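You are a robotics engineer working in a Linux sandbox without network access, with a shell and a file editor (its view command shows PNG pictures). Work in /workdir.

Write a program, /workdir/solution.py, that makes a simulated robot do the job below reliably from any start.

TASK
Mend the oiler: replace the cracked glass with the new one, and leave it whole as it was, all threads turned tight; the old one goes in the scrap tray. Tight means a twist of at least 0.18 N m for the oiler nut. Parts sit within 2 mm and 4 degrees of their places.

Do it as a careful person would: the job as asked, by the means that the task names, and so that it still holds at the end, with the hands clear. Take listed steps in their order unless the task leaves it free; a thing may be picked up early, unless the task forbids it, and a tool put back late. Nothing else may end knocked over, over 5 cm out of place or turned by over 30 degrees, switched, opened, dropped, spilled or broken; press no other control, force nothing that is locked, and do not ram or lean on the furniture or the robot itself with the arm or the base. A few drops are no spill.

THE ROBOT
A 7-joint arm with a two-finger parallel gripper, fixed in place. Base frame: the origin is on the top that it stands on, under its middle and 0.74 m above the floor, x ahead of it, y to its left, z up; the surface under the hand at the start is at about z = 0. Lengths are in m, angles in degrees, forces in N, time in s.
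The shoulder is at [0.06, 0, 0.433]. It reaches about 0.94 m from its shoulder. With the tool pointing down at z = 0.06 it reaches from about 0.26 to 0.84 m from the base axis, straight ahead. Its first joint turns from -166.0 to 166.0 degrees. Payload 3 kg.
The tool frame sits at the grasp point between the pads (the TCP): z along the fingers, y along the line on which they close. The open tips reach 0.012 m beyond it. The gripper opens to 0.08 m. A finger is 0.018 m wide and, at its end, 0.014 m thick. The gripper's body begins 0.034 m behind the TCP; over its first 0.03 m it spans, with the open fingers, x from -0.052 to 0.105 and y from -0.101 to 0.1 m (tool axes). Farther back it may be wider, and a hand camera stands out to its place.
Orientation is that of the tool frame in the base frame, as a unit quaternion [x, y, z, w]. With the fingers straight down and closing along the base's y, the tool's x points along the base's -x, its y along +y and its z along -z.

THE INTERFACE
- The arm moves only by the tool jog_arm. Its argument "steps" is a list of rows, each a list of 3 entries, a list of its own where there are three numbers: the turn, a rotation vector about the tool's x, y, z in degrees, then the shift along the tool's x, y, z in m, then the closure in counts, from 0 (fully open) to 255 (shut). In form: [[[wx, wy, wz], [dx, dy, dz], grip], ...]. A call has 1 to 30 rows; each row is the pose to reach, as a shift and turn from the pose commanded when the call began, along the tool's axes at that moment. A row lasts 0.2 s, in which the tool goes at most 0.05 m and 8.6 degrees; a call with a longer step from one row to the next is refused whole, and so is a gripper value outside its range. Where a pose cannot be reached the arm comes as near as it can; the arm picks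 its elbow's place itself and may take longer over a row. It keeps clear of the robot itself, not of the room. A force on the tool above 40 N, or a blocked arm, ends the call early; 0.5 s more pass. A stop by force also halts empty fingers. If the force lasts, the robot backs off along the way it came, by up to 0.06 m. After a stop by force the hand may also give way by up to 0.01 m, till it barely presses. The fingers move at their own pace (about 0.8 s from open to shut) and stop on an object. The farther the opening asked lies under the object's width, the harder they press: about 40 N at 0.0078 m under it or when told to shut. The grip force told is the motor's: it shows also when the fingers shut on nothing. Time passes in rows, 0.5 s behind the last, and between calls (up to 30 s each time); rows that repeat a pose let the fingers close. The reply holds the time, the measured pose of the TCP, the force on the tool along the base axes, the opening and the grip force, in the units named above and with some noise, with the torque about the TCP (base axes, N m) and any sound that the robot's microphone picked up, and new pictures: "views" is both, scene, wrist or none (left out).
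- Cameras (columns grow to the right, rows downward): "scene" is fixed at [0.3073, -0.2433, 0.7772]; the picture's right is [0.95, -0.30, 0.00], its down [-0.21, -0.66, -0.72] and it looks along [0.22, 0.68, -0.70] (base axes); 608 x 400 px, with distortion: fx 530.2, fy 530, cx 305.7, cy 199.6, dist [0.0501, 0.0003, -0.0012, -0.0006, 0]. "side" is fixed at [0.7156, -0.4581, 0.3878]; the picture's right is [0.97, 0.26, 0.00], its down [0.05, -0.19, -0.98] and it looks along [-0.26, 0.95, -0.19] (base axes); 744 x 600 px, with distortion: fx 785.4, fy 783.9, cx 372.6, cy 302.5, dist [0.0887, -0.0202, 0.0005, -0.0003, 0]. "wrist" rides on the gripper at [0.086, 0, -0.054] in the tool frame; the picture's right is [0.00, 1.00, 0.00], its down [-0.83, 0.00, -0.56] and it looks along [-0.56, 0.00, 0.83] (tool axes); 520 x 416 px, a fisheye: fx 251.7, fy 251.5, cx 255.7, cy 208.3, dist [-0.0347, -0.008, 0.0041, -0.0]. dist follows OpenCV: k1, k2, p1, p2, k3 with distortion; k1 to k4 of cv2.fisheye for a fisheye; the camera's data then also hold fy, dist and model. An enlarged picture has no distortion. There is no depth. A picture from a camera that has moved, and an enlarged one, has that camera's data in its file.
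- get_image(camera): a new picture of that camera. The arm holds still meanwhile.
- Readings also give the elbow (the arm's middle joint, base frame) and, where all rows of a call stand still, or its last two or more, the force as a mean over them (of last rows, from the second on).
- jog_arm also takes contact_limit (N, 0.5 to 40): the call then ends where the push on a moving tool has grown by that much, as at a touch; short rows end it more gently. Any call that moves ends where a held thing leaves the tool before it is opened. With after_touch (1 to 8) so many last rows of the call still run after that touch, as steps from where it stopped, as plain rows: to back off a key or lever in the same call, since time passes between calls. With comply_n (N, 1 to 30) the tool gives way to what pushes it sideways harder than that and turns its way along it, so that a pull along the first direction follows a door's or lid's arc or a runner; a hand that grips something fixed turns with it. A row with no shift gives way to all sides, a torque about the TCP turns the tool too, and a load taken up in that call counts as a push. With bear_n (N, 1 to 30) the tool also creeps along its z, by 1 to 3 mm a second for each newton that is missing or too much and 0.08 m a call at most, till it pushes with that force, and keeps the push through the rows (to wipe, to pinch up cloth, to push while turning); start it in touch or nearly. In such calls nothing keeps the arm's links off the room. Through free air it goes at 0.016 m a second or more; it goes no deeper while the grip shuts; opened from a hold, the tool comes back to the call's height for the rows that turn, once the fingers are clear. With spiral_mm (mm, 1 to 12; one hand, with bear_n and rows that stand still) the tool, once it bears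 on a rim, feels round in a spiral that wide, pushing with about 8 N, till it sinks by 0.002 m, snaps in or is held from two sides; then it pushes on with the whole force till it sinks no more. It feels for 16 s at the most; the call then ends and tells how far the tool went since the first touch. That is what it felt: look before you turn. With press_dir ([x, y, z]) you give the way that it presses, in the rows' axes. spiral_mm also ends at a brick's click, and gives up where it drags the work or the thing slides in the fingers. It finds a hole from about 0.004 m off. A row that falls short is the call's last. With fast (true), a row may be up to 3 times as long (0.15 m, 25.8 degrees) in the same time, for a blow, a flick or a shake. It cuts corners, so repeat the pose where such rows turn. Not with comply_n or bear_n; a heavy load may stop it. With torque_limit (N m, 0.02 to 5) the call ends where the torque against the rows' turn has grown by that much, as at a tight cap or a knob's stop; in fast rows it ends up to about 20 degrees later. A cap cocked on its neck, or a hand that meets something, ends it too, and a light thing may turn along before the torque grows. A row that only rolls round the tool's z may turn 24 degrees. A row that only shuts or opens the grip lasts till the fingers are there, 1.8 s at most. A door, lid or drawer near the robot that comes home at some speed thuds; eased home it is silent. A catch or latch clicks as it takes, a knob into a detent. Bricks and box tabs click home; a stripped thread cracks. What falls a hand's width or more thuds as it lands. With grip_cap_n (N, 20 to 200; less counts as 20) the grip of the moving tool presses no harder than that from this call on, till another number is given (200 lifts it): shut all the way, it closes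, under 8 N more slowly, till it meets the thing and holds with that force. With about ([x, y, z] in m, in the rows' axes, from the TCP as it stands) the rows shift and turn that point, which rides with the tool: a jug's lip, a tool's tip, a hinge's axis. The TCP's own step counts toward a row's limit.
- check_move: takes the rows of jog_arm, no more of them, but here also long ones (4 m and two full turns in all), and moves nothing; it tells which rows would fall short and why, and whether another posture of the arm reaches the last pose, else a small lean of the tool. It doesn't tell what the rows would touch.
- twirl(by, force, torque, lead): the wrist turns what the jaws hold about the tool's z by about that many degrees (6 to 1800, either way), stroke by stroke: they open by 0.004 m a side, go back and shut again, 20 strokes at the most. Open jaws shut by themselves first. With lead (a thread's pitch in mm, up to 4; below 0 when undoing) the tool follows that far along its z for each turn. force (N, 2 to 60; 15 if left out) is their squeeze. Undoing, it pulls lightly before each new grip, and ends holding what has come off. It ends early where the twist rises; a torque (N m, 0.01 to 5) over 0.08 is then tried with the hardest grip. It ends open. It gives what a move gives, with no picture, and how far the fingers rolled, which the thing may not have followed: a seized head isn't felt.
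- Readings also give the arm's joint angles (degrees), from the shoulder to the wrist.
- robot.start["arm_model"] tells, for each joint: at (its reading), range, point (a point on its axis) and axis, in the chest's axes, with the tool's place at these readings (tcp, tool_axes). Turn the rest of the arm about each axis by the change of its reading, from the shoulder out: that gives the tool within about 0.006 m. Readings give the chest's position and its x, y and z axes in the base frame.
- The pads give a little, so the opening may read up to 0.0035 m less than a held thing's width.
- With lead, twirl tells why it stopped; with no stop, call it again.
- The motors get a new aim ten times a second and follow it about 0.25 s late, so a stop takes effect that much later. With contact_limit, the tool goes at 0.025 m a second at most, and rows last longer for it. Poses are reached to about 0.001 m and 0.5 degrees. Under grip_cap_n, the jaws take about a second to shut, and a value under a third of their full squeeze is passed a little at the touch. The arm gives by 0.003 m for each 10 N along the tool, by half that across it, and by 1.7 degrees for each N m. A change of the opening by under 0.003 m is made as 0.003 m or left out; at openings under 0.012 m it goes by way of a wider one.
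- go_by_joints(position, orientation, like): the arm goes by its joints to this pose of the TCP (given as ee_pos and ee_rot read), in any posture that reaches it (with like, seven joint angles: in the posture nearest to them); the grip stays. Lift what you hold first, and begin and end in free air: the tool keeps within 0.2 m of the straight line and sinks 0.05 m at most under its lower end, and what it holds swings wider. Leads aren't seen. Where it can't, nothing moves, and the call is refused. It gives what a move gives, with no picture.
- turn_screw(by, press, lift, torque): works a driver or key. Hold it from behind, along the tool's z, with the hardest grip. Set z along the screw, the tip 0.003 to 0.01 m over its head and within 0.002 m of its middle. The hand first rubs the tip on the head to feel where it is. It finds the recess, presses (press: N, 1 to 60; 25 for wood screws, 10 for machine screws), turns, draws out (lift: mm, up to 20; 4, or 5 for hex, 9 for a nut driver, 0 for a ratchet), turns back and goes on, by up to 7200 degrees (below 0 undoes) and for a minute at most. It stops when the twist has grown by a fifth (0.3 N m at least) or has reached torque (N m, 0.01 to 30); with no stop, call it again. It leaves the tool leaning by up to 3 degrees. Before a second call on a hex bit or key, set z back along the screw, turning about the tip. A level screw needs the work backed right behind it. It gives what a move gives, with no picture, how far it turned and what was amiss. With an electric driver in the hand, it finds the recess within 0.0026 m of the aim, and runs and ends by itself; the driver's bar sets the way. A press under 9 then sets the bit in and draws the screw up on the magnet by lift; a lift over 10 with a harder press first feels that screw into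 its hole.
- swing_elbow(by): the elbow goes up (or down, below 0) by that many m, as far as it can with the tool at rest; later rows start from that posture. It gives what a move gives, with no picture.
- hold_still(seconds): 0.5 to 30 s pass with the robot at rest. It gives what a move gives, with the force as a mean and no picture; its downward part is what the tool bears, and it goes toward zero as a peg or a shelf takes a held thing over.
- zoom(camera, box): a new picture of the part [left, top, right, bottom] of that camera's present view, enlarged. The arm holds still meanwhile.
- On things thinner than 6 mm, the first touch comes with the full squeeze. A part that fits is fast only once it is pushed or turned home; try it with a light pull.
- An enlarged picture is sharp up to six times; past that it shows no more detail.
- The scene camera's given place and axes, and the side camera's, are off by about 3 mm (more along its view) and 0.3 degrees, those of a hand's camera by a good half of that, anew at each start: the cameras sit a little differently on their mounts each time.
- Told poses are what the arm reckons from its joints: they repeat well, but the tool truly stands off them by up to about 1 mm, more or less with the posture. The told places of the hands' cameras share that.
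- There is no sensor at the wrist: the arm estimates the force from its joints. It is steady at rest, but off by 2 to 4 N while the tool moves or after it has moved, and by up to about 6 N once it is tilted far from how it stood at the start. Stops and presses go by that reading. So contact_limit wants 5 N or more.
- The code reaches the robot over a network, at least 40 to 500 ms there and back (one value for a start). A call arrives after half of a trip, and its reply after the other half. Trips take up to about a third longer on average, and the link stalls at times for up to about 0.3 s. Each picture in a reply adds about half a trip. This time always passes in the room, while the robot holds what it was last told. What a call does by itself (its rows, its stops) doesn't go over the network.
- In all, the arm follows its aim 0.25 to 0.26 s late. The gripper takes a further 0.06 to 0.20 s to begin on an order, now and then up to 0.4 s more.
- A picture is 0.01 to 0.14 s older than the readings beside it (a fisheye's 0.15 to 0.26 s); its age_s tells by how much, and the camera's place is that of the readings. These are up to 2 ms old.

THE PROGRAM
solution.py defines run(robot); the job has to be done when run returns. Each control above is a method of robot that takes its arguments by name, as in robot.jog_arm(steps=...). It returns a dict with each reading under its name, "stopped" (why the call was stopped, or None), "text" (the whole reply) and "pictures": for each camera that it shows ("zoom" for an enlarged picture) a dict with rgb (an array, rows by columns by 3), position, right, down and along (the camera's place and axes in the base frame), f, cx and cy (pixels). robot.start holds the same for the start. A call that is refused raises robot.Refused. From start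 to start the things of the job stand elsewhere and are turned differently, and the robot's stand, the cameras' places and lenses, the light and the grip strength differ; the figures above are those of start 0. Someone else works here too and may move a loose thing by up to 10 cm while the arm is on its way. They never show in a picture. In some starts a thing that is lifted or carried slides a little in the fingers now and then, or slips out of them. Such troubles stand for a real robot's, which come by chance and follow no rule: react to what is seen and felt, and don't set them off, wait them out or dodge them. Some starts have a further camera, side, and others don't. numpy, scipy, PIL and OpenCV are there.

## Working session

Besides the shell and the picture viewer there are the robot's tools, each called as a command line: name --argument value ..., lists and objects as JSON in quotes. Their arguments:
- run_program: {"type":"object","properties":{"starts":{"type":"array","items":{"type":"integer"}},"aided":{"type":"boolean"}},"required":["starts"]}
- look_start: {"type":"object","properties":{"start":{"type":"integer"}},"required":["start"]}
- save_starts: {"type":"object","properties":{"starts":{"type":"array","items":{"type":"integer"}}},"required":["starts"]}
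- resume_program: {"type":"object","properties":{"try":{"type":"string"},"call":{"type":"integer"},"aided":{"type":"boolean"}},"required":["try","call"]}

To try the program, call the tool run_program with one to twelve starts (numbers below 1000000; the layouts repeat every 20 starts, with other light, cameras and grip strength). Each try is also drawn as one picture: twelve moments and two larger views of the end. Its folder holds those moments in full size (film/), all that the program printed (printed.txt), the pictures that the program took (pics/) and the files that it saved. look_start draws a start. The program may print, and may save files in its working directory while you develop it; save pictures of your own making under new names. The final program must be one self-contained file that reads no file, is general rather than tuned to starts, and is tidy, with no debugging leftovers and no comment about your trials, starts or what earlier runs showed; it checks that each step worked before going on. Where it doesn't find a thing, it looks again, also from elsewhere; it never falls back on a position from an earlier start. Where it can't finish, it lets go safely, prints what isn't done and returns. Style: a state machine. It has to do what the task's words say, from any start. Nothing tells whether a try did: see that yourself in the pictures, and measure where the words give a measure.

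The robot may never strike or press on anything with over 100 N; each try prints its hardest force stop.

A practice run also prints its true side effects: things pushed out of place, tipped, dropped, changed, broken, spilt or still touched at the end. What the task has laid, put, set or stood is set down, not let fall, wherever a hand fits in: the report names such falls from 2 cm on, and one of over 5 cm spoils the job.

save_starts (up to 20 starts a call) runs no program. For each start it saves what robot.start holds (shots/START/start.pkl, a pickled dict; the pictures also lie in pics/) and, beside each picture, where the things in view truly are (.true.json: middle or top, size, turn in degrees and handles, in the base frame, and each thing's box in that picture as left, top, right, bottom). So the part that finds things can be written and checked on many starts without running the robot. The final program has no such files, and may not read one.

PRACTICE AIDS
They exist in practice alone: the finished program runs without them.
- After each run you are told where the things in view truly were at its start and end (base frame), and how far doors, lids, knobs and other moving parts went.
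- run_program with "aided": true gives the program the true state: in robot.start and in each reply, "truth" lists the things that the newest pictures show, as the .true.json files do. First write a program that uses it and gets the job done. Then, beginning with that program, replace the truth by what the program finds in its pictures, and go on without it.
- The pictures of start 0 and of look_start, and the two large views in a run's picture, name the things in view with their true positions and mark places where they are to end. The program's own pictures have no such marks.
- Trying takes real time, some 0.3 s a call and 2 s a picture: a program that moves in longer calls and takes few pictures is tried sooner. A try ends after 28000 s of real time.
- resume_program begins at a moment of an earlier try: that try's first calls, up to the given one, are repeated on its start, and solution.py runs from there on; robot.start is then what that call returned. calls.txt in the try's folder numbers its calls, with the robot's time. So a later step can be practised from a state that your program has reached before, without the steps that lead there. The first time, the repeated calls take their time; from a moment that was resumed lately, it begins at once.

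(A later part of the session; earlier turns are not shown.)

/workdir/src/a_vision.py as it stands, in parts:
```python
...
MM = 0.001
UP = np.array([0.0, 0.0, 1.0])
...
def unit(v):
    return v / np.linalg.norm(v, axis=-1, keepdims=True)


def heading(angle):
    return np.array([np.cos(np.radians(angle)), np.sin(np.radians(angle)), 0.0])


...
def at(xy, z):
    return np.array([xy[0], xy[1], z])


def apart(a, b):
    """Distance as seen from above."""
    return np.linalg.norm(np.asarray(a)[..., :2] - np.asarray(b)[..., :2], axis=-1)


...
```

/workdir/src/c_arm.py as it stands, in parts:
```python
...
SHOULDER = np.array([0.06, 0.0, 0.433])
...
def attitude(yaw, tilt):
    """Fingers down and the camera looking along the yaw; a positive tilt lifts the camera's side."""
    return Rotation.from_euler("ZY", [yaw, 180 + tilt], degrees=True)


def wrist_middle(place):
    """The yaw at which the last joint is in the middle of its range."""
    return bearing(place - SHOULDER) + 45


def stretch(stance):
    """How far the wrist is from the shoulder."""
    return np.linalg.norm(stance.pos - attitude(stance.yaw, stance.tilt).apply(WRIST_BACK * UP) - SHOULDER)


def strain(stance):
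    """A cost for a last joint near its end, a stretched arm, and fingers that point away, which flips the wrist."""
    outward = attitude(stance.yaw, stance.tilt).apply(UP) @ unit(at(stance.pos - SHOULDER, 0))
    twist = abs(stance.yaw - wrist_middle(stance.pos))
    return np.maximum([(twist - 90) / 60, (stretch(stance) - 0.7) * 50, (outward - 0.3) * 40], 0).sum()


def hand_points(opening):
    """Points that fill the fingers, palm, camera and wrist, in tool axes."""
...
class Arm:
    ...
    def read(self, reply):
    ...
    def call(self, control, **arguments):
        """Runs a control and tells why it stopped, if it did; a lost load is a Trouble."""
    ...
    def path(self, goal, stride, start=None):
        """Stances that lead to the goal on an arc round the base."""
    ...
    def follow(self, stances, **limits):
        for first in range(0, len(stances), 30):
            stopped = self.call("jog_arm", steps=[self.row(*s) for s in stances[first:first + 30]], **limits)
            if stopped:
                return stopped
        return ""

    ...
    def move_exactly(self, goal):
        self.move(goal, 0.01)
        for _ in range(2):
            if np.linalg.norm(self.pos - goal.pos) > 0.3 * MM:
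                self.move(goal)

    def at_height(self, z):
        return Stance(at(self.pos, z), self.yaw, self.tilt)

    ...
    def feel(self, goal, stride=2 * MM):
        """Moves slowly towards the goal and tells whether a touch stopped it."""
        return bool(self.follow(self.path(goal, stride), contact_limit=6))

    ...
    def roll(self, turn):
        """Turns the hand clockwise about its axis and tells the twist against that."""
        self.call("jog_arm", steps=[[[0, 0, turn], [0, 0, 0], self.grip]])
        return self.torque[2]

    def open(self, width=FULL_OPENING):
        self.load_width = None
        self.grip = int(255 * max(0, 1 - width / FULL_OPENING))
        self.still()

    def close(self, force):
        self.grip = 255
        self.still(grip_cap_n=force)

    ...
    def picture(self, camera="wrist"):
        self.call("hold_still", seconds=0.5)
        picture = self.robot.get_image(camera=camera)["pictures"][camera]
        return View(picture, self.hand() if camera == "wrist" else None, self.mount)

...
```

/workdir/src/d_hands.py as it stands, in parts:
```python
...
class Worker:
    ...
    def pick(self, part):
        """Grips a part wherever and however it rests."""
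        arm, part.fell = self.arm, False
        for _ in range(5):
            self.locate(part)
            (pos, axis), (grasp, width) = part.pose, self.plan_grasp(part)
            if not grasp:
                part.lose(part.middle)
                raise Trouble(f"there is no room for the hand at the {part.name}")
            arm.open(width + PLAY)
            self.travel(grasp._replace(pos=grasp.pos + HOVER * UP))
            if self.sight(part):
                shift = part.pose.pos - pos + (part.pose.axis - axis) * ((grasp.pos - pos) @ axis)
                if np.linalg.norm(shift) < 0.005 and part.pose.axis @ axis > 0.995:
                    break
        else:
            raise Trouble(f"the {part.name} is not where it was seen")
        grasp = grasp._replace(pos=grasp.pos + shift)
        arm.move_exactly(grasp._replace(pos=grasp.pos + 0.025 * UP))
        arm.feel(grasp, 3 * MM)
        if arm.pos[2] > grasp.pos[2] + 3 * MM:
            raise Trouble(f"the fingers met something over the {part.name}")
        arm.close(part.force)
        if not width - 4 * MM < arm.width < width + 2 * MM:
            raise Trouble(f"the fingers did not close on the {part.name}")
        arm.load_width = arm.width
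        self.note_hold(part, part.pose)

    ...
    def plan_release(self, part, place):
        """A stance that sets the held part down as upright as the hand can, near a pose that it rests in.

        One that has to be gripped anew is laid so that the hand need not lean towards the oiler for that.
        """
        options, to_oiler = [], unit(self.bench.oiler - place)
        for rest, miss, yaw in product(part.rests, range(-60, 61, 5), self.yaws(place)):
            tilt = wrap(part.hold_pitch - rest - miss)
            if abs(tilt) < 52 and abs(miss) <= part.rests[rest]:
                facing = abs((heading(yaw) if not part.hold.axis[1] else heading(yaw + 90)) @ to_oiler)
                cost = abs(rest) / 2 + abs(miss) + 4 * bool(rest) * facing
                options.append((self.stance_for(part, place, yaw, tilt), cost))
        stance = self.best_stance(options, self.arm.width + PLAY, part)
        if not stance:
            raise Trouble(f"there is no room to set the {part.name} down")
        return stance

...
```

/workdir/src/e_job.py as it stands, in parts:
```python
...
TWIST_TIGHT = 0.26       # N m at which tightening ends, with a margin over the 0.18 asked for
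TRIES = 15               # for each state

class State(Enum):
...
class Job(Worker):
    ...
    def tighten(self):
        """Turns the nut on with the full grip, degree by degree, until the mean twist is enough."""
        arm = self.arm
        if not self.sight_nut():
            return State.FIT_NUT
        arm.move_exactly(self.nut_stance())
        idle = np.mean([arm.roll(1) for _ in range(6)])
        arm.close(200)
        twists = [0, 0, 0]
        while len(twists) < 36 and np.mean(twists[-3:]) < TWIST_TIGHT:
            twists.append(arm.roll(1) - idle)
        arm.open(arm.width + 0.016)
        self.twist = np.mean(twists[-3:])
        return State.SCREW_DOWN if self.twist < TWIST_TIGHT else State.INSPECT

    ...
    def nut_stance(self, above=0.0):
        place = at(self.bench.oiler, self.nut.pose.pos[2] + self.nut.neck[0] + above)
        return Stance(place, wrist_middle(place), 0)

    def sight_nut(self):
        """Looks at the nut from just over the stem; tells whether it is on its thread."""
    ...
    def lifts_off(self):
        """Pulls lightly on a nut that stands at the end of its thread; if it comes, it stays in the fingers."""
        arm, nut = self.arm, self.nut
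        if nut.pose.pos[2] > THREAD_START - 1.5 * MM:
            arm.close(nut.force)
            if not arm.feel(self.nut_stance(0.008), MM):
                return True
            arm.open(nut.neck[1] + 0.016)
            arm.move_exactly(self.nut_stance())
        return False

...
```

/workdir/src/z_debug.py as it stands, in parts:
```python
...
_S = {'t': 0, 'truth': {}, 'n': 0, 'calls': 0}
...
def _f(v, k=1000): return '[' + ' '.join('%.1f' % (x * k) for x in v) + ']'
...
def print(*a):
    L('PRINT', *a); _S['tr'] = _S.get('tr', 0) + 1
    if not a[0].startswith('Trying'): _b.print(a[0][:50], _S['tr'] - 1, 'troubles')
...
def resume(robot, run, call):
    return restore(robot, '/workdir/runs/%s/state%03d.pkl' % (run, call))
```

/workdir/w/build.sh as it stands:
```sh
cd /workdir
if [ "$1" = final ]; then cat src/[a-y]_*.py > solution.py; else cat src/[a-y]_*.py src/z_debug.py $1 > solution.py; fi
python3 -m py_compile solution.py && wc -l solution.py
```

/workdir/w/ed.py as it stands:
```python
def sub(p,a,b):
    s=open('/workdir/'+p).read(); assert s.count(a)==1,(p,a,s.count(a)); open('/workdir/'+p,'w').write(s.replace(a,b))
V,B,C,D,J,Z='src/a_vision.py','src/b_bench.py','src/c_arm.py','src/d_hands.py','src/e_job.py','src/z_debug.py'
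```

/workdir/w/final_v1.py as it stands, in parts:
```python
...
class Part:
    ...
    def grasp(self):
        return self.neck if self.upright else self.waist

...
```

```bash
cd /workdir && for r in 053 054; do head -16 runs/${r}_start75/log.txt | cut -c1-190; done; grep -E "PRINT|DROP" runs/052_start85/log.txt | cut -c1-130
```

```text
   0.0 STATE UNSCREW #0 cpu 0
 216.3   v001 settle nut score 0.82 ev 100 [549.6 177.7 145.8] lean 0.0 y 0.92/0.37 ERR [-0.4 -0.3 0.8] true tilt 0
 216.3   nut yaw 9.0
 221.7    #9 jog_arm {'grip_cap_n': 30} [550.0 178.4 160.2] w 27.5 F [1.6, -0.4, -0.4] g 31.9 tz 0.04  
 223.1    #10 jog_arm {'contact_limit': 6} [550.0 178.4 160.2] w 27.5 F [0.4, -0.1, -0.6] g 32.0 tz 0.03  stopped in row 4: the force on the tool changed by as much as was asked; the command
 247.7    #13 twirl {'by': -1080, 'force': 40, 'lead': -1.25} [549.2 177.5 166.3] w 27.5 F [-0.2, 1.5, -0.3] g 32.0 tz -0.26  it has come off its thread and is still held
 247.7 STATE PARK_NUT #13 cpu 1
 247.7   stance [526.0 40.0 14.5] yaw 111 (61) tilt -0 open 48
 256.6   v002 tray False [310.7 223.9 4.0]
 261.6    #21 jog_arm {'contact_limit': 6} [526.7 40.4 14.9] w 27.5 F [-0.1, -1.0, 2.6] g 31.8 tz 0.1  
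 265.6   v003 settle nut score 0.80 ev 92 [526.7 40.2 0.2] lean 0.0 y 1.00/0.00 ERR [-0.3 0.2 0.2] true tilt 0
 265.6 STATE PARK_NUT #25 cpu 3
 265.6 STATE PARK_COVER #25 cpu 3
 265.6   stance [550.0 178.0 139.0] yaw 93 (28) tilt 0 open 42
 273.9   v004 settle cover score 0.81 ev 194 [550.2 178.0 116.7] lean 0.0 y 0.90/0.12 ERR [0.2 0.0 -0.3] true tilt 0
 280.8    #36 jog_arm {'contact_limit': 6} [549.7 177.9 138.6] w 42.5 F [-0.9, -0.5, -0.7] g 0.0 tz -0.04  
   0.0 STATE UNSCREW #0 cpu 0
 288.0   v001 settle nut score 0.82 ev 99 [550.0 177.7 147.0] lean 0.0 y 0.93/0.36 ERR [0.0 -0.3 -0.0] true tilt 0
 288.0   nut yaw -159.0
 293.4    #9 jog_arm {'grip_cap_n': 30} [549.9 177.5 162.1] w 26.8 F [-1.9, -0.5, 0.4] g 32.6 tz -0.35  
 294.8    #10 jog_arm {'contact_limit': 6} [549.9 177.5 162.1] w 26.8 F [-1.9, -0.8, 0.4] g 31.8 tz -0.33  stopped in row 4: the force on the tool changed by as much as was asked; the comman
 370.6    #15 twirl {'by': -1080, 'force': 40, 'lead': -1.25} [549.5 176.8 166.4] w 41.8 F [-0.7, 1.4, 0.3] g 0.1 tz -0.02  
 370.6 STATE UNSCREW #15 cpu 1
 379.4   v002 settle nut score 0.82 ev 98 [549.6 177.6 147.1] lean 0.0 y 0.93/0.38 ERR [-0.4 -0.4 0.1] true tilt 0
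 379.4   nut yaw -159.0
 383.3    #22 jog_arm {'grip_cap_n': 30} [550.0 178.2 161.7] w 26.8 F [0.6, -0.5, 1.5] g 32.5 tz -0.03  
 384.6    #23 jog_arm {'contact_limit': 6} [550.0 178.2 161.7] w 26.8 F [-0.4, -0.3, 1.8] g 31.7 tz -0.03  stopped in row 3: the force on the tool changed by as much as was asked; the comman
 459.6    #27 twirl {'by': -1080, 'force': 40, 'lead': -1.25} [549.5 177.3 166.3] w 41.8 F [-0.3, 1.0, 0.1] g 0.1 tz -0.08  
 459.6 STATE UNSCREW #27 cpu 2
 468.7   v003 settle nut score 0.81 ev 96 [549.9 177.6 147.1] lean 0.0 y 0.91/0.37 ERR [-0.1 -0.4 0.1] true tilt 0
 468.7   nut yaw -159.0
 474.1    #36 jog_arm {'grip_cap_n': 30} [549.8 177.4 161.9] w 26.8 F [1.0, -0.4, 0.9] g 31.8 tz 0.01  
 316.1 DROP nut [309.4 468.2 134.8]
 317.6 PRINT Trying to lay the nut aside: the part has slipped out of the fingers.
 385.1 DROP cracked glass [548.2 540.7 76.4]
 387.8 PRINT Trying to put the cracked glass in the scrap tray: the part has slipped out of the fingers.
 453.9 DROP new glass [328.0 235.2 108.8]
 456.7 PRINT Trying to seat the new glass: the part has slipped out of the fingers.
 525.7 DROP cover [509.2 268.7 198.9]
 527.5 PRINT Trying to put the cover back: the part has slipped out of the fingers.
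 556.4 PRINT Trying to put the cover back: the part has slipped out of the fingers.
 621.3 PRINT Trying to set the nut on its thread: the part has slipped out of the fingers.
 685.9 PRINT Trying to set the nut on its thread: the fingers met something over the nut.
 702.9 PRINT Trying to set the nut on its thread: the fingers met something over the nut.
 719.6 PRINT Trying to set the nut on its thread: the fingers met something over the nut.
 734.7 PRINT Trying to set the nut on its thread: the fingers met something over the nut.
 769.8 PRINT Trying to set the nut on its thread: the fingers met something over the nut.
 806.2 PRINT Trying to set the nut on its thread: the fingers met something over the nut.
 908.5 PRINT Trying to set the nut on its thread: the part has slipped out of the fingers.
1205.8 PRINT The oiler is mended, its nut took 0.29 N m, and the old glass is in the tray.
```

```bash
cd /workdir && tail -n +16 runs/054_start75/log.txt | head -24 | cut -c1-190; grep -h "twirl {'by': -1080" runs/052_start8*/log.txt runs/044*/log.txt | grep come | cut -c60-130; sed -n '/ 621.3 PRINT/,/ 908.5 PRINT/p' runs/052_start85/log.txt | grep -v check | cut -c1-160 | head -50
```

```text
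 474.1    #36 jog_arm {'grip_cap_n': 30} [549.8 177.4 161.9] w 26.8 F [1.0, -0.4, 0.9] g 31.8 tz 0.01  
 475.5    #37 jog_arm {'contact_limit': 6} [549.8 177.7 162.1] w 26.8 F [0.1, 0.0, 1.5] g 31.7 tz -0.09  stopped in row 4: the force on the tool changed by as much as was asked; the commande
 512.0    #42 twirl {'by': -1080, 'force': 40, 'lead': -1.25} [549.7 178.0 167.3] w 27.5 F [-2.7, 2.4, -0.4] g 32.4 tz -0.22  it has come off its thread and is still held
 512.0 STATE PARK_NUT #42 cpu 3
 512.0   stance [526.0 40.0 14.5] yaw 111 (61) tilt 0 open 48
 521.0   v004 tray False [310.7 223.9 4.0]
 523.0    #49 jog_arm {} [526.7 39.2 35.4] w 0.0 F [-1.0, 1.4, 1.4] g 16.3 tz 0.06  stopped in row 5: the held thing left the tool; the commanded pose is now the measured one
 523.0 PRINT Trying to lay the nut aside: the part has slipped out of the fingers.
 525.9 STATE PARK_NUT #51 cpu 4
 525.9  find nut [526.7 39.2 35.4]
 533.1   v005 tray True [309.7 222.1 4.0]
 534.7   v006 settle nut score 0.58 ev 32 [521.3 38.6 -0.0] lean 0.0 y 0.90/0.00 ERR [0.3 0.6 -0.0] true tilt 0
 534.7 STATE PARK_COVER #58 cpu 8
 534.7   stance [550.0 178.0 139.0] yaw 98 (33) tilt 0 open 42
 544.8   v007 settle cover score 0.81 ev 193 [550.1 178.1 116.9] lean 0.0 y 0.90/0.13 ERR [0.1 0.1 -0.1] true tilt 0
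 552.0    #68 jog_arm {'contact_limit': 6} [550.8 178.3 138.6] w 42.0 F [-0.3, -1.3, 0.4] g 0.0 tz 0.18  
 553.4    #69 jog_arm {'grip_cap_n': 30} [550.7 178.3 138.6] w 21.3 F [-0.9, -1.0, -0.4] g 31.4 tz 0.07  
 553.4  picked cover [0.1 0.0 21.7]
 553.4   stance [628.0 58.1 21.7] yaw 98 (47) tilt -0 open 41
 560.1   v008 tray True [315.8 218.3 4.0]
 565.5    #77 jog_arm {'contact_limit': 6} [627.8 58.5 21.7] w 21.3 F [-0.5, 0.7, 1.9] g 32.5 tz -0.09  stopped in row 14: the force on the tool changed by as much as was asked; the commande
 569.3   v009 settle cover score 0.82 ev 216 [627.9 58.3 -0.1] lean 0.0 y 0.95/0.00 ERR [-0.1 0.3 -0.1] true tilt 0
 569.3 STATE PARK_COVER #81 cpu 12
 576.0 PRINT The oiler is mended, its nut took 0.00 N m, and the old glass is in the tray.
5} [550.0 228.2 166.7] w 26.7 F [0.9, 0.6, -0.7] g 29.9 tz -0.01  it ha
5} [409.6 369.2 165.8] w 27.5 F [-1.1, 0.3, -2.0] g 30.0 tz 0.01  it ha
5} [549.0 177.4 168.2] w 27.0 F [0.4, -0.4, -1.3] g 29.0 tz -0.12  it h
5} [500.1 177.9 165.6] w 27.1 F [0.1, 0.8, -1.2] g 40.3 tz 0.06  it has
5} [549.6 178.9 167.2] w 27.5 F [1.4, 0.9, 0.0] g 33.1 tz -0.06  it has
5} [408.2 368.9 166.0] w 27.4 F [-0.7, 0.1, -0.3] g 37.1 tz -0.18  it h
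5} [156.9 479.5 166.5] w 27.4 F [-1.3, -0.9, -0.8] g 37.7 tz 0.03  it h
5} [479.4 227.8 166.9] w 27.4 F [-1.9, -0.7, 0.6] g 40.8 tz 0.04  it ha
5} [409.2 368.0 166.3] w 27.3 F [0.2, 1.2, -2.6] g 37.5 tz -0.12  it ha
5} [549.1 227.2 167.3] w 27.3 F [-0.8, 0.3, -1.9] g 38.2 tz 0.11  it ha
5} [408.9 368.2 166.3] w 27.4 F [0.2, -1.5, 0.0] g 32.4 tz -0.01  it ha
5} [549.7 178.4 165.3] w 27.1 F [-0.2, -0.3, -2.3] g 35.6 tz -0.01  it 
5} [549.4 177.7 166.0] w 27.3 F [-0.2, 0.5, -0.1] g 32.1 tz -0.29  it h
5} [450.1 177.8 164.9] w 27.4 F [1.7, 0.2, -2.7] g 34.9 tz 0.03  it has
5} [549.3 127.5 166.5] w 27.4 F [-0.9, 0.2, -0.2] g 36.5 tz -0.01  it h
5} [228.1 479.4 166.4] w 27.4 F [-0.9, 0.4, -2.1] g 34.4 tz 0.1  it has
5} [228.3 408.3 165.1] w 27.4 F [1.1, -0.8, -0.4] g 31.4 tz -0.16  it h
 621.3 PRINT Trying to set the nut on its thread: the part has slipped out of the fingers.
 624.1 STATE FIT_NUT #287 cpu 61
 624.1  find nut [309.8 468.1 84.9]
 628.6   v047 tray False [549.1 538.2 4.0]
 630.1   v048 settle nut score 0.59 ev 54 [271.1 495.5 16.0] lean 180.0 y 0.95/0.00 ERR [-0.9 -0.5 -0.0] true tilt 180
 630.1   stance [271.1 495.5 16.6] yaw 29 (-83) tilt 45 open 48
 645.0   v049 settle nut score 0.76 ev 114 [271.6 495.6 16.2] lean 180.0 y 0.94/0.01 ERR [-0.4 -0.4 0.2] true tilt 180
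 649.2    #302 jog_arm {'contact_limit': 6} [271.2 495.2 16.9] w 47.9 F [1.4, 1.2, 0.0] g 0.0 tz 0.11  
 650.8    #303 jog_arm {'grip_cap_n': 30} [271.1 495.4 16.9] w 27.2 F [1.1, 1.2, -0.1] g 29.6 tz 0.06  
 650.8  picked nut [-0.9 -0.0 0.1]
 650.8   stance [408.2 135.1 17.2] yaw 179 (113) tilt -30 open 47
 665.8   v050 tray False [549.1 538.2 4.0]
 670.7    #313 jog_arm {'contact_limit': 6} [408.1 135.2 17.1] w 27.1 F [0.6, 0.9, 0.1] g 29.1 tz -0.01  stopped in row 11: the force on the tool changed by as 
 674.6   v051 settle nut score 0.85 ev 155 [412.0 125.6 13.8] lean 89.3 y 0.82/0.00 ERR [1.0 0.5 -0.1] true tilt 90
 674.6   stance [400.0 125.5 15.6] yaw 181 (115) tilt 15 open 48
 681.4   v052 settle nut score 0.88 ev 155 [411.1 125.7 14.1] lean 90.1 y 0.91/0.00 ERR [0.1 0.6 0.0] true tilt 90
 685.9    #328 jog_arm {'contact_limit': 6} [399.3 125.9 39.2] w 47.1 F [-0.8, -0.2, 1.0] g 0.1 tz 0.02  
 685.9 PRINT Trying to set the nut on its thread: the fingers met something over the nut.
 688.5 STATE FIT_NUT #330 cpu 68
 688.5   stance [399.1 125.5 15.6] yaw 1 (-64) tilt -15 open 48
 697.6   v053 settle nut score 0.88 ev 113 [409.8 125.9 14.1] lean 90.9 y 0.78/0.00 ERR [-1.2 0.8 -0.0] true tilt 90
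 702.9    #341 jog_arm {'contact_limit': 6} [397.5 125.9 37.9] w 48.1 F [0.1, -0.3, 1.1] g 0.1 tz 0.0  
 702.9 PRINT Trying to set the nut on its thread: the fingers met something over the nut.
 705.4 STATE FIT_NUT #343 cpu 69
 705.4   stance [397.8 125.8 15.6] yaw 181 (115) tilt 15 open 48
 714.8   v054 settle nut score 0.86 ev 148 [411.4 125.8 14.0] lean 90.0 y 0.92/0.00 ERR [0.4 0.7 0.0] true tilt 90
 719.6    #354 jog_arm {'contact_limit': 6} [399.6 124.7 35.7] w 48.2 F [-0.5, -0.5, 0.2] g 0.0 tz -0.03  
 719.6 PRINT Trying to set the nut on its thread: the fingers met something over the nut.
 722.2 STATE FIT_NUT #356 cpu 70
 722.2   stance [399.4 125.6 15.6] yaw 1 (-64) tilt -15 open 48
 731.6   v055 settle nut score 0.86 ev 108 [410.4 125.6 14.2] lean 90.7 y 0.80/0.00 ERR [-0.6 0.5 0.1] true tilt 90
 734.7    #365 jog_arm {'contact_limit': 6} [398.7 126.3 38.1] w 48.1 F [-0.1, -0.8, 0.1] g 0.1 tz -0.02  
 734.7 PRINT Trying to set the nut on its thread: the fingers met something over the nut.
 737.1 STATE FIT_NUT #367 cpu 71
 737.1   stance [398.4 125.5 14.0] yaw 1 (-65) tilt 0 open 48
 742.3   v056 settle nut score 0.89 ev 117 [410.6 125.7 14.1] lean 90.3 y 0.96/0.00 ERR [-0.4 0.6 0.0] true tilt 90
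 746.7    #379 jog_arm {'contact_limit': 6} [397.9 125.2 14.3] w 48.3 F [-0.3, -0.6, 1.3] g 0.0 tz -0.01  
 748.7    #380 jog_arm {'grip_cap_n': 30} [397.9 125.2 14.2] w 26.6 F [-0.6, -0.6, 1.2] g 29.0 tz -0.02  
 748.7  picked nut [-12.7 0.0 0.1]
 748.7   stance [394.9 135.1 14.2] yaw 1 (-66) tilt 0 open 47
 754.6    #385 jog_arm {'contact_limit': 6} [394.7 135.1 14.2] w 26.6 F [-1.4, 0.1, -0.7] g 29.1 tz -0.11  
 758.5   v057 settle nut score 0.86 ev 111 [407.6 135.4 14.1] lean 90.4 y 0.93/0.00 ERR [-0.4 0.3 0.0] true tilt 90
 758.5   stance [395.6 135.3 15.6] yaw 0 (-67) tilt -15 open 48
 764.4   v058 settle nut score 0.86 ev 108 [407.1 135.4 14.1] lean 90.8 y 0.80/0.00 ERR [-0.9 0.3 0.0] true tilt 90
 769.8    #400 jog_arm {'contact_limit': 6} [395.5 135.3 26.0] w 46.6 F [-0.2, -1.1, 0.7] g 0.0 tz 0.04  
 769.8 PRINT Trying to set the nut on its thread: the fingers met something over the nut.
 772.4 STATE FIT_NUT #402 cpu 74
 772.4   stance [395.1 135.2 14.0] yaw 1 (-66) tilt 0 open 48
 777.5   v059 settle nut score 0.89 ev 118 [407.6 135.2 14.1] lean 90.3 y 0.90/0.00 ERR [-0.4 0.2 0.0] true tilt 90
 783.3    #416 jog_arm {'contact_limit': 6} [396.3 135.7 14.8] w 47.6 F [-0.5, -0.2, 0.1] g 0.1 tz -0.13  
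```

```bash
cd /workdir && cat > w/x2.py <<'E'

def run(robot):
    j = resume(robot, '052_start75', 59)
    a = j.arm
    def st(tag):
        a.picture(); t = _S['truth'].get('oiler nut', {})
        o = robot.hold_still(seconds=0.5)
        _b.print(tag, _f(a.pos), 'w', a.width, 'F', o['force'], 'T', o['ft_torque'][2], t.get('centre'), t.get('yaw'), t.get('tilt'))
    j.sight_nut(); a.move_exactly(j.nut_stance()); st('open')
    a.close(40); st('closed')
    for k in range(3):
        a.roll(-8); st('ccw')
    for k in range(3):
        a.roll(8); st('cw')
    for k in range(5):
        a.follow([a.at_height(a.pos[2] + 0.001 * (k + 1))]); st('pull')
E
sh w/build.sh w/x2.py
```

```text
1578 solution.py
```

resume_program --try "052_start75" --call 59 --aided true

```text
start 75: the program ran to its end; ended at 337 s after 60 calls; force stops 0; side effects: ol nut is still touched; picture: runs/055_start75/film.png
truly, at the start (base frame, m): glass middle [0.522, 0.289, 0.028], turned -117.0 degrees; oiler cover middle [0.55, 0.178, 0.128], turned 0.0 degrees; oiler nut middle [0.55, 0.178, 0.147], turned 0.0 degrees; cracked glass middle [0.55, 0.178, 0.096], turned 0.0 degrees; scrap tray top [0.303, 0.225, 0.004], turned -21.0 degrees
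truly, at the end (base frame, m): glass middle [0.522, 0.289, 0.028], turned -117.0 degrees; oiler cover middle [0.55, 0.178, 0.128], turned 0.0 degrees; oiler nut middle [0.55, 0.178, 0.155], turned 170.0 degrees; cracked glass middle [0.55, 0.178, 0.096], turned 0.0 degrees; scrap tray top [0.303, 0.225, 0.004], turned -21.0 degrees; scrap tray middle [0.303, 0.225, 0.011], turned -21.0 degrees
open [550.5 177.7 161.3] w 0.0453 F [-0.7, 0.9, 1.3] T -0.02 [0.55, 0.178, 0.155] -159.0 0
closed [550.0 177.9 161.2] w 0.0268 F [-3.4, 2.1, 1.8] T -0.27 [0.55, 0.178, 0.155] -159.0 0
ccw [550.0 177.8 161.2] w 0.0271 F [0.8, 0.2, 1.4] T -0.38 [0.55, 0.178, 0.155] -159.0 0
ccw [550.0 177.8 161.2] w 0.0275 F [-1.0, 0.5, 0.4] T -0.36 [0.55, 0.178, 0.155] -159.0 0
ccw [550.0 177.5 161.2] w 0.0273 F [0.9, -1.2, 0.7] T -0.25 [0.55, 0.178, 0.155] -159.0 0
cw [550.0 177.5 161.2] w 0.0273 F [-0.8, 0.3, -0.3] T 0.16 [0.55, 0.178, 0.155] -167.0 0
cw [549.9 177.5 161.2] w 0.0273 F [-1.8, 0.2, 0.1] T -0.16 [0.55, 0.178, 0.155] -175.0 0
cw [549.9 177.5 161.2] w 0.0273 F [-1.1, 0.4, 0.7] T -0.05 [0.55, 0.178, 0.155] 177.0 0
pull [549.9 177.5 161.2] w 0.0273 F [-0.6, 0.5, -2.7] T -0.03 [0.55, 0.178, 0.155] 177.0 0
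pull [549.9 177.5 161.2] w 0.0273 F [-0.1, 0.5, -9.2] T -0.01 [0.55, 0.178, 0.155] 177.0 0
pull [549.8 177.4 161.7] w 0.0271 F [2.0, 1.1, -14.8] T 0.0 [0.55, 0.178, 0.155] 176.0 0
pull [549.6 177.2 164.7] w 0.0266 F [2.4, -2.0, -19.8] T -0.21 [0.55, 0.178, 0.155] 170.0 0
pull [549.5 177.0 170.7] w 0.0264 F [-1.1, -2.6, -19.1] T -0.14 [0.55, 0.178, 0.155] 170.0 0
```

```bash
cd /workdir && cat > w/x2.py <<'E'

def run(robot):
    j = resume(robot, '052_start75', 59)
    a = j.arm
    def st(tag):
        a.picture(); t = _S['truth'].get('oiler nut', {})
        o = robot.hold_still(seconds=0.5)
        _b.print(tag, _f(a.pos), 'w', a.width, 'F', o['force'], 'T', o['ft_torque'][2], t.get('centre'), t.get('yaw'), t.get('tilt'))
    j.sight_nut(); a.move_exactly(j.nut_stance()); st('open')
    _b.print(_S['truth'].get('oiler nut'))
    a.close(200); st('closed')
    for k in range(3):
        a.roll(-4); st('ccw')
    for k in range(5):
        a.call('jog_arm', steps=[[[0, 0, -3], [0, 0, -0.001], 255]]); st('pull+ccw')
E
sh w/build.sh w/x2.py
```

```text
1577 solution.py
```

resume_program --try "052_start75" --call 59 --aided true

```text
start 75: the program ran to its end; ended at 326 s after 47 calls; force stops 0; side effects: ol nut is still touched; picture: runs/056_start75/film.png
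truly, at the start (base frame, m): glass middle [0.522, 0.289, 0.028], turned -117.0 degrees; oiler cover middle [0.55, 0.178, 0.128], turned 0.0 degrees; oiler nut middle [0.55, 0.178, 0.147], turned 0.0 degrees; cracked glass middle [0.55, 0.178, 0.096], turned 0.0 degrees; scrap tray top [0.303, 0.225, 0.004], turned -21.0 degrees
truly, at the end (base frame, m): glass middle [0.522, 0.289, 0.028], turned -117.0 degrees; oiler cover middle [0.55, 0.178, 0.128], turned 0.0 degrees; oiler nut middle [0.55, 0.178, 0.159], turned -146.0 degrees; cracked glass middle [0.55, 0.178, 0.096], turned 0.0 degrees; scrap tray top [0.303, 0.225, 0.004], turned -21.0 degrees; scrap tray middle [0.303, 0.225, 0.011], turned -21.0 degrees
open [550.2 178.0 161.5] w 0.0453 F [-1.5, 1.3, 1.1] T 0.01 [0.55, 0.178, 0.155] -159.0 0
{'name': 'oiler nut', 'centre': [0.55, 0.178, 0.155], 'size': [0.028, 0.028, 0.016], 'yaw': -159.0, 'tilt': 0, 'foot_top_z': [0.147, 0.163]}
closed [550.1 178.5 161.5] w 0.0268 F [-0.8, 1.3, 1.4] T 0.15 [0.55, 0.178, 0.155] -159.0 0
ccw [549.9 178.1 161.5] w 0.0268 F [-1.1, -0.4, 2.2] T -0.69 [0.55, 0.178, 0.155] -159.0 0
ccw [550.1 178.7 161.5] w 0.0271 F [0.9, 4.2, 3.7] T -0.45 [0.55, 0.178, 0.155] -159.0 0
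ccw [549.9 178.1 161.6] w 0.0275 F [-1.6, -1.9, 2.0] T -0.37 [0.55, 0.178, 0.155] -159.0 0
pull+ccw [550.0 178.3 163.5] w 0.0275 F [0.0, 0.4, 1.0] T -0.24 [0.55, 0.178, 0.156] -159.0 0
pull+ccw [549.9 178.1 164.2] w 0.0275 F [-0.3, 2.1, 1.0] T -0.23 [0.55, 0.178, 0.157] -155.0 0
pull+ccw [550.0 178.0 165.1] w 0.0275 F [-1.3, 0.9, 0.5] T -0.14 [0.55, 0.178, 0.158] -152.0 0
pull+ccw [549.9 178.4 166.2] w 0.0275 F [-1.4, 0.6, 0.2] T -0.07 [0.55, 0.178, 0.159] -149.0 0
pull+ccw [550.0 178.1 165.9] w 0.0275 F [-0.8, 0.1, 0.1] T 0.02 [0.55, 0.178, 0.159] -146.0 0
```

```bash
cd /workdir && python3 - <<'E'
exec(open('w/ed.py').read())
sub(J,'''        """Pulls lightly on a nut that stands at the end of its thread; if it comes, it stays in the fingers."""
''','''        """Turns a nut on with a light pull once it is at its thread's end; if it comes, it stays in the fingers."""
''')
sub(J,'''            arm.close(nut.force)
            if not arm.feel(self.nut_stance(0.008), MM):
''','''            arm.close(FULL_GRIP)
            way = arm.path(self.nut_stance(0.007)._replace(yaw=arm.yaw + 60), 0.4 * MM)
            if not arm.follow(way, contact_limit=10):
''')
sub(J,'arm.close(200)','arm.close(FULL_GRIP)')
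sub(J,'''TRIES = 15 ''','''FULL_GRIP = 200          # as a cap on the grip force, this lifts it
TRIES = 15 ''')
E
cat > w/x2.py <<'E'

def run(robot):
    j = resume(robot, '052_start75', 50)
    j.park_cover = lambda: State.DONE
    j.run(State.UNSCREW)
E
sh w/build.sh w/x2.py
```

```text
1569 solution.py
```

resume_program --try "052_start75" --call 59 --aided true

```text
start 75: the program ran to its end; ended at 322 s after 28 calls; force stops 0; side effects: none; picture: runs/057_start75/film.png
truly, at the start (base frame, m): glass middle [0.522, 0.289, 0.028], turned -117.0 degrees; oiler cover middle [0.55, 0.178, 0.128], turned 0.0 degrees; oiler nut middle [0.55, 0.178, 0.147], turned 0.0 degrees; cracked glass middle [0.55, 0.178, 0.096], turned 0.0 degrees; scrap tray top [0.303, 0.225, 0.004], turned -21.0 degrees
truly, at the end (base frame, m): glass middle [0.522, 0.289, 0.028], turned -117.0 degrees; oiler cover middle [0.55, 0.178, 0.128], turned 0.0 degrees; oiler nut middle [0.52, 0.041, 0.008], turned -109.0 degrees; cracked glass middle [0.55, 0.178, 0.096], turned 0.0 degrees; scrap tray top [0.303, 0.225, 0.004], turned -21.0 degrees; scrap tray middle [0.303, 0.225, 0.011], turned -21.0 degrees
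The oiler is mended, its nut took 0.00 N m, and th 1 troubles
```

resume_program --try "052_start75" --call 66 --aided true

```text
start 75: the program ran to its end; ended at 401 s after 25 calls; force stops 0; side effects: none; picture: runs/058_start75/film.png
truly, at the start (base frame, m): glass middle [0.522, 0.289, 0.028], turned -117.0 degrees; oiler cover middle [0.55, 0.178, 0.128], turned 0.0 degrees; oiler nut middle [0.55, 0.178, 0.147], turned 0.0 degrees; cracked glass middle [0.55, 0.178, 0.096], turned 0.0 degrees; scrap tray top [0.303, 0.225, 0.004], turned -21.0 degrees
truly, at the end (base frame, m): glass middle [0.522, 0.289, 0.028], turned -117.0 degrees; oiler cover middle [0.55, 0.178, 0.128], turned 0.0 degrees; oiler nut middle [0.526, 0.041, 0.008], turned -132.0 degrees; cracked glass middle [0.55, 0.178, 0.096], turned 0.0 degrees; scrap tray top [0.303, 0.225, 0.004], turned -21.0 degrees; scrap tray middle [0.303, 0.225, 0.011], turned -21.0 degrees
The oiler is mended, its nut took 0.00 N m, and th 0 troubles
```

resume_program --try "052_start75" --call 50 --aided true

```text
start 75: the program ran to its end; ended at 275 s after 30 calls; force stops 0; side effects: none; picture: runs/059_start75/film.png
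truly, at the start (base frame, m): glass middle [0.522, 0.289, 0.028], turned -117.0 degrees; oiler cover middle [0.55, 0.178, 0.128], turned 0.0 degrees; oiler nut middle [0.55, 0.178, 0.147], turned 0.0 degrees; cracked glass middle [0.55, 0.178, 0.096], turned 0.0 degrees; scrap tray top [0.303, 0.225, 0.004], turned -21.0 degrees
truly, at the end (base frame, m): glass middle [0.522, 0.289, 0.028], turned -117.0 degrees; oiler cover middle [0.55, 0.178, 0.128], turned 0.0 degrees; oiler nut middle [0.527, 0.04, 0.008], turned -101.0 degrees; cracked glass middle [0.55, 0.178, 0.096], turned 0.0 degrees; scrap tray top [0.303, 0.225, 0.004], turned -21.0 degrees; scrap tray middle [0.303, 0.225, 0.011], turned -21.0 degrees
The oiler is mended, its nut took 0.00 N m, and th 0 troubles
```

```bash
cd /workdir && for r in 057 058 059; do echo $r; grep -E "settle|#.*(jog|twirl)" runs/${r}_start75/log.txt | head -9 | cut -c1-170; done
```

```text
057
 288.0   v001 settle nut score 0.82 ev 98 [549.6 177.6 147.1] lean 0.0 y 0.92/0.36 ERR [-0.4 -0.4 0.1] true tilt 0
 293.4    #9 jog_arm {'grip_cap_n': 200} [550.0 178.0 160.8] w 26.8 F [-0.9, 0.7, 1.1] g 31.5 tz -0.06  
 298.1    #10 jog_arm {'contact_limit': 10} [550.0 177.6 168.1] w 27.5 F [-0.6, 0.4, 0.3] g 31.9 tz -0.08  
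 306.1    #17 jog_arm {} [526.4 39.3 70.2] w 0.0 F [0.9, -0.1, 0.8] g 21.9 tz -0.02  stopped in row 4: the held thing left the tool; the commanded pose is now the measure
 317.3   v004 settle nut score 0.57 ev 30 [520.4 41.7 -0.0] lean 0.0 y 0.90/0.00 ERR [0.4 0.7 -0.0] true tilt 0
058
 370.8   v001 settle nut score 0.82 ev 98 [550.0 177.7 147.1] lean 0.0 y 0.94/0.36 ERR [-0.0 -0.3 0.1] true tilt 0
 376.0    #9 jog_arm {'grip_cap_n': 200} [550.0 178.0 161.7] w 26.8 F [1.2, -0.6, -0.2] g 31.9 tz 0.0  
 380.2    #10 jog_arm {'contact_limit': 10} [549.4 178.3 167.9] w 27.3 F [-1.7, -0.9, -0.4] g 31.8 tz -0.06  
 391.7    #18 jog_arm {'contact_limit': 6} [526.3 39.9 16.0] w 27.3 F [-1.5, -0.1, 1.7] g 32.1 tz -0.2  stopped in row 11: the force on the tool changed by as much as was
 395.6   v003 settle nut score 0.81 ev 95 [526.2 40.4 0.1] lean 0.0 y 1.00/0.00 ERR [0.2 -0.6 0.1] true tilt 0
059
 216.3   v001 settle nut score 0.82 ev 100 [550.0 177.7 145.8] lean 0.0 y 0.93/0.37 ERR [0.0 -0.3 0.8] true tilt 0
 221.7    #9 jog_arm {'grip_cap_n': 200} [549.5 176.8 160.1] w 27.5 F [-3.2, 1.0, 1.1] g 31.9 tz -0.16  
 224.3    #10 jog_arm {'contact_limit': 10} [550.0 176.8 160.2] w 27.5 F [-1.5, -0.9, 1.1] g 31.8 tz -0.11  stopped in row 10: the force on the tool changed by as much as
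 251.1    #15 twirl {'by': -1080, 'force': 40, 'lead': -1.25} [550.0 177.7 165.6] w 27.5 F [-1.8, 0.4, 0.4] g 31.9 tz -0.23  it has come off its thread and is still held
 265.0    #23 jog_arm {'contact_limit': 6} [526.4 40.1 14.4] w 27.5 F [-1.5, 0.5, 0.6] g 32.3 tz 0.07  
 269.0   v003 settle nut score 0.81 ev 95 [526.7 40.1 0.1] lean 0.0 y 1.00/0.00 ERR [-0.3 0.1 0.1] true tilt 0
```

```bash
cd /workdir && python3 - <<'E'
exec(open('w/ed.py').read())
sub(C,'''    outward = attitude(stance.yaw, stance.tilt).apply(UP) @ unit(at(stance.pos - SHOULDER, 0))
    twist = abs(stance.yaw - wrist_middle(stance.pos))
    return np.maximum([(twist - 90) / 60, (stretch(stance) - 0.7) * 50, (outward - 0.3) * 40], 0).sum()
''','''    twist = abs(stance.yaw - wrist_middle(stance.pos))
    outward = attitude(stance.yaw, stance.tilt).apply(UP) @ unit(at(stance.pos - SHOULDER, 0))
    forearm = max(apart(stance.pos, SHOULDER) - 0.3, 0)
    return np.maximum([(twist - 90) / 60, (stretch(stance) - 0.7) * 50, (outward - forearm) * 40], 0).sum()
''')
sub(D,'''        arm.feel(grasp, 3 * MM)
        if arm.pos[2] > grasp.pos[2] + 3 * MM:
            raise''','''        if all(arm.feel(grasp, 3 * MM) and arm.pos[2] > grasp.pos[2] + 3 * MM for _ in range(3)):
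            raise''')
sub(D,'''        One that has to be gripped anew is laid so that the hand need not lean towards the oiler for that.
        """
        options, to_oiler = [], unit(self.bench.oiler - place)
''','''        One that has to be gripped anew is laid so that the hand need not lean towards oiler or base for that.
        """
        options, to_oiler, to_base = [], unit(self.bench.oiler - place), unit(-place)
''')
sub(D,'''                facing = abs((heading(yaw) if not part.hold.axis[1] else heading(yaw + 90)) @ to_oiler)
                cost = abs(rest) / 2 + abs(miss) + 4 * bool(rest) * facing
''','''                top = attitude(yaw, tilt).apply(part.hold.axis)
                cost = abs(rest) / 2 + abs(miss) + bool(rest) * (4 * abs(top @ to_oiler) + 12 * max(top @ to_base, 0))
''')
E
sed -n '/ 806.2 PRINT/,$p' runs/052_start85/log.txt | grep -E "stance|picked|PRINT" | cut -c1-110 | head -20; cat src/b_bench.py
```

```text
 806.2 PRINT Trying to set the nut on its thread: the fingers met something over the nut.
 808.8   stance [395.5 134.9 14.0] yaw 1 (-66) tilt 0 open 48
 821.9  picked nut [-12.0 0.0 -0.8]
 821.9   stance [395.7 135.5 13.6] yaw -5 (-72) tilt 0 open 47
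 831.5   stance [395.9 135.6 15.6] yaw -5 (-72) tilt -15 open 48
 845.1  picked nut [-11.2 0.0 4.1]
 845.1   stance [396.1 136.7 15.5] yaw -23 (-90) tilt -14 open 47
 855.2   stance [395.8 136.1 16.7] yaw 156 (89) tilt 30 open 48
 875.1  picked nut [8.4 -0.0 8.4]
 875.1   stance [403.1 135.2 17.0] yaw 0 (-66) tilt 30 open 47
 891.7   stance [404.2 139.6 16.6] yaw 1 (-66) tilt 45 open 48
 905.0  picked nut [6.1 0.0 10.2]
 905.0   stance [399.4 133.0 16.8] yaw 85 (19) tilt -35 open 47
 908.5 PRINT Trying to set the nut on its thread: the part has slipped out of the fingers.
 919.6   stance [409.1 134.8 16.6] yaw 1 (-65) tilt 45 open 48
 937.8  picked nut [6.2 -0.0 9.9]
 937.8   stance [564.5 211.3 16.8] yaw 85 (17) tilt -35 open 47
 957.1   stance [564.6 210.0 14.7] yaw 85 (17) tilt -0 open 48
 970.9  picked nut [0.9 0.0 14.9]
 970.9   stance [408.7 370.0 178.9] yaw 85 (-7) tilt -0 open 27


# ---------------------------------------------------------------- the bench

def ring(radius, z, count=8):
    return [at(radius * heading(angle), z) for angle in np.arange(count) * 360 / count]


def peaks(scores, places, least, spacing):
    """The places of the local maxima above `least`, the best first."""
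    top = (scores == ndimage.maximum_filter(scores, spacing)) & (scores > least)
    found = []
    for place in places[top][np.argsort(-scores[top])]:
        if all(apart(place, other) > 0.03 for other in found):
            found.append(place)
    return found


def inside(points, box, half):
    """How far points lie inside a level rectangle with that pose and those half sizes."""
    offset = points - box.pos
    return np.minimum(half[0] - np.abs(offset @ box.axis), half[1] - np.abs(offset @ np.cross(UP, box.axis)))


def calibrate(views, fits, mount):
    """Finds the oiler's axis and the hand camera's true mount from views of its head all round."""
    terms = np.vstack([np.hstack([np.eye(3)[:, :2], -view.hand[1].as_matrix()]) for view in views])
    rough = np.linalg.lstsq(terms, np.concatenate([fit.pose.pos for fit in fits]), rcond=None)[0]
    mount[:3] += rough[2:]
    for view in views:
        view.remount(mount)
    pose = refine(HEAD, Pose(at(rough, 0), UP), views, (0.01, 1e-5, 0.01), mount=mount).pose
    return at(pose.pos, 0), min(rate(HEAD, pose, [view]).score for view in views)


def oiler_candidates(views):
    """Places where the views show a small brass head on a dark foot, the likeliest first."""
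    grid = square_grid(0.88, 0.008)
    scores = np.zeros(grid.shape[:2])
    for view in views:
        def share(mask, offsets):
            return np.mean([view.read(mask, grid + offset) for offset in offsets], 0)

        dark = ~view.green & ~view.brass & (view.rgb.max(-1) < np.median(view.rgb.max(-1)))
        head = share(view.brass, ring(0.02, 0.125) + ring(0, 0.15, 1))
        alone = share(~view.brass, ring(0.07, 0.16))
        foot = share(dark, ring(0.02, 0.015)) * share(view.green, ring(0.1, 0))
        scores += head * alone ** 2 * (0.1 + foot)
    scores[np.abs(apart(grid, UP) - 0.56) > 0.3] = 0
    return peaks(ndimage.gaussian_filter(scores, 1), grid, 0.08, 9)


class Bench:
    """A map of the table round the oiler: what is bare, where the tray is, how high things stand."""

    CELL = 0.003

    def __init__(self, oiler):
        self.oiler = oiler
        self.cells = oiler + square_grid(0.51, self.CELL)
        self.bare = np.zeros(self.cells.shape[:2], bool)
        self.base, self.tray = Pose(oiler, heading(0)), None

    def index(self, points):
        ij = np.round((points[..., :2] - self.cells[0, 0, :2]) / self.CELL).astype(int)
        return tuple(np.moveaxis(np.clip(ij, 0, len(self.cells) - 1), -1, 0))

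    def in_sight(self, view, z):
        """Cells whose points at height z the view sees steeply, past the hand and past the oiler."""
        points = self.cells + z * UP
        seen = view.shows(points) & (apart(points, view.eye) < 1.1 * (view.eye[2] - z))
        seen &= (points - view.eye) @ (view.axes[1] - 0.25 * view.axes[2]) < 0
        for h in np.arange(0.04, 0.16, 0.01):
            seen &= apart(points + (view.eye - points) * (h - z) / (view.eye[2] - z), self.oiler) > 0.036
        return seen

    def note(self, view, load=None):
        """Takes in a picture from above; `load` is the middle of a part that hides some of it."""
        seen = self.in_sight(view, 0)
        if load is not None:
            rays, to_load = unit(self.cells - view.eye), load - view.eye
            seen &= np.linalg.norm(np.cross(rays, to_load), axis=-1) > 0.045
        rough = ndimage.gaussian_filter(view.read(view.detail(), self.cells), 3) > 2.3
        self.bare[seen] = ((view.read(view.green, self.cells) > 0.5) & ~rough)[seen]
        patches, _ = ndimage.label(self.bare)
        self.bare &= np.isin(patches, patches[apart(self.cells, self.oiler) < 0.15])
        return self.find_tray(view)

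    def find_base(self):
        """Takes the long way of the oiler's base from where the table round it is covered."""
        covered = ~self.bare & (np.abs(apart(self.cells, self.oiler) - 0.06) < 0.012)
        x, y, _ = (self.cells[covered] - self.oiler).T
        self.base = Pose(self.oiler, heading(bearing([np.sum(x * x - y * y), np.sum(2 * x * y)]) / 2))

    def find_tray(self, view):
        """Looks for a whole red rectangle of the tray's size; tells whether there was one."""
        red = view.read(view.red, self.cells + TRAY_RIM * UP) > 0.5
        labels, count = ndimage.label(ndimage.binary_opening(red, np.ones((2, 2))))
        for k in range(1, count + 1):
            spots = self.cells[labels == k][:, :2].astype(np.float32)
            centre, size, angle = cv2.minAreaRect(spots)
            corners = np.c_[cv2.boxPoints((centre, size, angle)), np.full(4, TRAY_RIM)]
            if (0.095 < min(size) and max(size) < 0.17 and view.shows(corners).all()
                    and len(spots) * self.CELL ** 2 > 0.5 * size[0] * size[1]):
                self.tray = Pose(at(centre, TRAY_FLOOR), heading(angle + 90 * (size[1] > size[0])))
                return True
        return False

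    def in_tray(self, points):
        """How far points lie inside the tray's outer edge."""
        return inside(points, self.tray, TRAY_HALF) if self.tray else np.full(np.shape(points)[:-1], -1.0)

    def on_oiler(self, point, within=0.035):
        return apart(point, self.oiler) < within and point[2] > GLASS_SEAT

    def floor(self, place):
        if inside(place, self.base, BASE[PLATE_TOP]) > 0:
            return PLATE_TOP
        return TRAY_FLOOR if self.in_tray(place) > 0 else 0.0

    def unknown(self):
        """The large patches not known to be table: clutter, the robot's stand, a wall behind the edge."""
        other = ~self.bare & (apart(self.cells, self.oiler) > 0.11) & (self.in_tray(self.cells) < -0.03)
        return ndimage.grey_opening(other, 31)

    def heights(self, parts):
        """How high things stand in each cell, with the given parts; unknown things count as tall."""
        to_oiler, in_tray = apart(self.cells, self.oiler), self.in_tray(self.cells)
        heights = 0.13 * self.unknown()
        heights[in_tray > -0.002] = TRAY_RIM
        heights[in_tray > 0.007] = TRAY_FLOOR
        for top, half in BASE.items():
            heights[inside(self.cells, self.base, half) > 0] = top
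        heights[to_oiler < CUP.radius] = CUP.height
        heights[to_oiler < STEM.radius] = STEM.height
        for part in parts:
            under = apart(self.cells, part.middle) < part.shape.radius + self.CELL
            heights[under] = np.maximum(heights[under], part.shape.extent(part.pose)[1])
        return heights

    def room(self, parts):
        """Distance of each cell from whatever is not bare table."""
        room = ndimage.distance_transform_edt(self.bare) * self.CELL
        for part in parts:
            room = np.minimum(room, apart(self.cells, part.middle) - part.shape.radius)
        return room

    def free_spot(self, parts, wanted):
        """A bare spot within easy reach, with the wanted room round it if there is any, near the oiler."""
        to_oiler = apart(self.cells, self.oiler)
        scores = np.minimum(np.minimum(self.room(parts), to_oiler - 0.06), wanted) - 0.15 * to_oiler
        scores -= np.maximum(np.abs(apart(self.cells, UP) - 0.54) - 0.13, 0)
        return self.best_cell(scores)

    def lookout(self, place):
        """The spot nearest to a place that the hand can stand over, within easy reach and clear of any wall."""
        too_close = 0.15 - ndimage.distance_transform_edt(~self.unknown()) * self.CELL
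        too_far = np.abs(apart(self.cells, SHOULDER) - 0.475) - 0.145
        return self.best_cell(-apart(self.cells, place) - 10 * (np.maximum(too_close, 0) + np.maximum(too_far, 0)))

    def best_cell(self, scores):
        return self.cells[np.unravel_index(scores.argmax(), scores.shape)].copy()

    def spots(self, view, yellow):
        """Places where the view shows something small, of brass or amber, or else of clear glass."""
        z, cue = 0.012, view.yellow
        if not yellow:
            opaque = ndimage.binary_opening(~view.green, np.ones((4, 4)))
            plain = ~ndimage.binary_dilation(opaque, iterations=5)
            z, cue = 0.035, np.maximum(view.detail() - 2, 0) * plain / 4
        cue = view.read(cue, self.cells + z * UP) * self.in_sight(view, z)
        scores = ndimage.gaussian_filter(cue, 5) - ndimage.gaussian_filter(cue, 15)
        on_table = ndimage.gaussian_filter(view.read(view.green | view.red, self.cells), 15) > 0.4
        in_reach = np.abs(apart(self.cells, UP) - 0.55) < 0.32
        return peaks(scores * on_table * in_reach, self.cells, 0.06, 13)
```

```bash
cd /workdir && sh w/build.sh w/stress.py
```

```text
1589 solution.py
```

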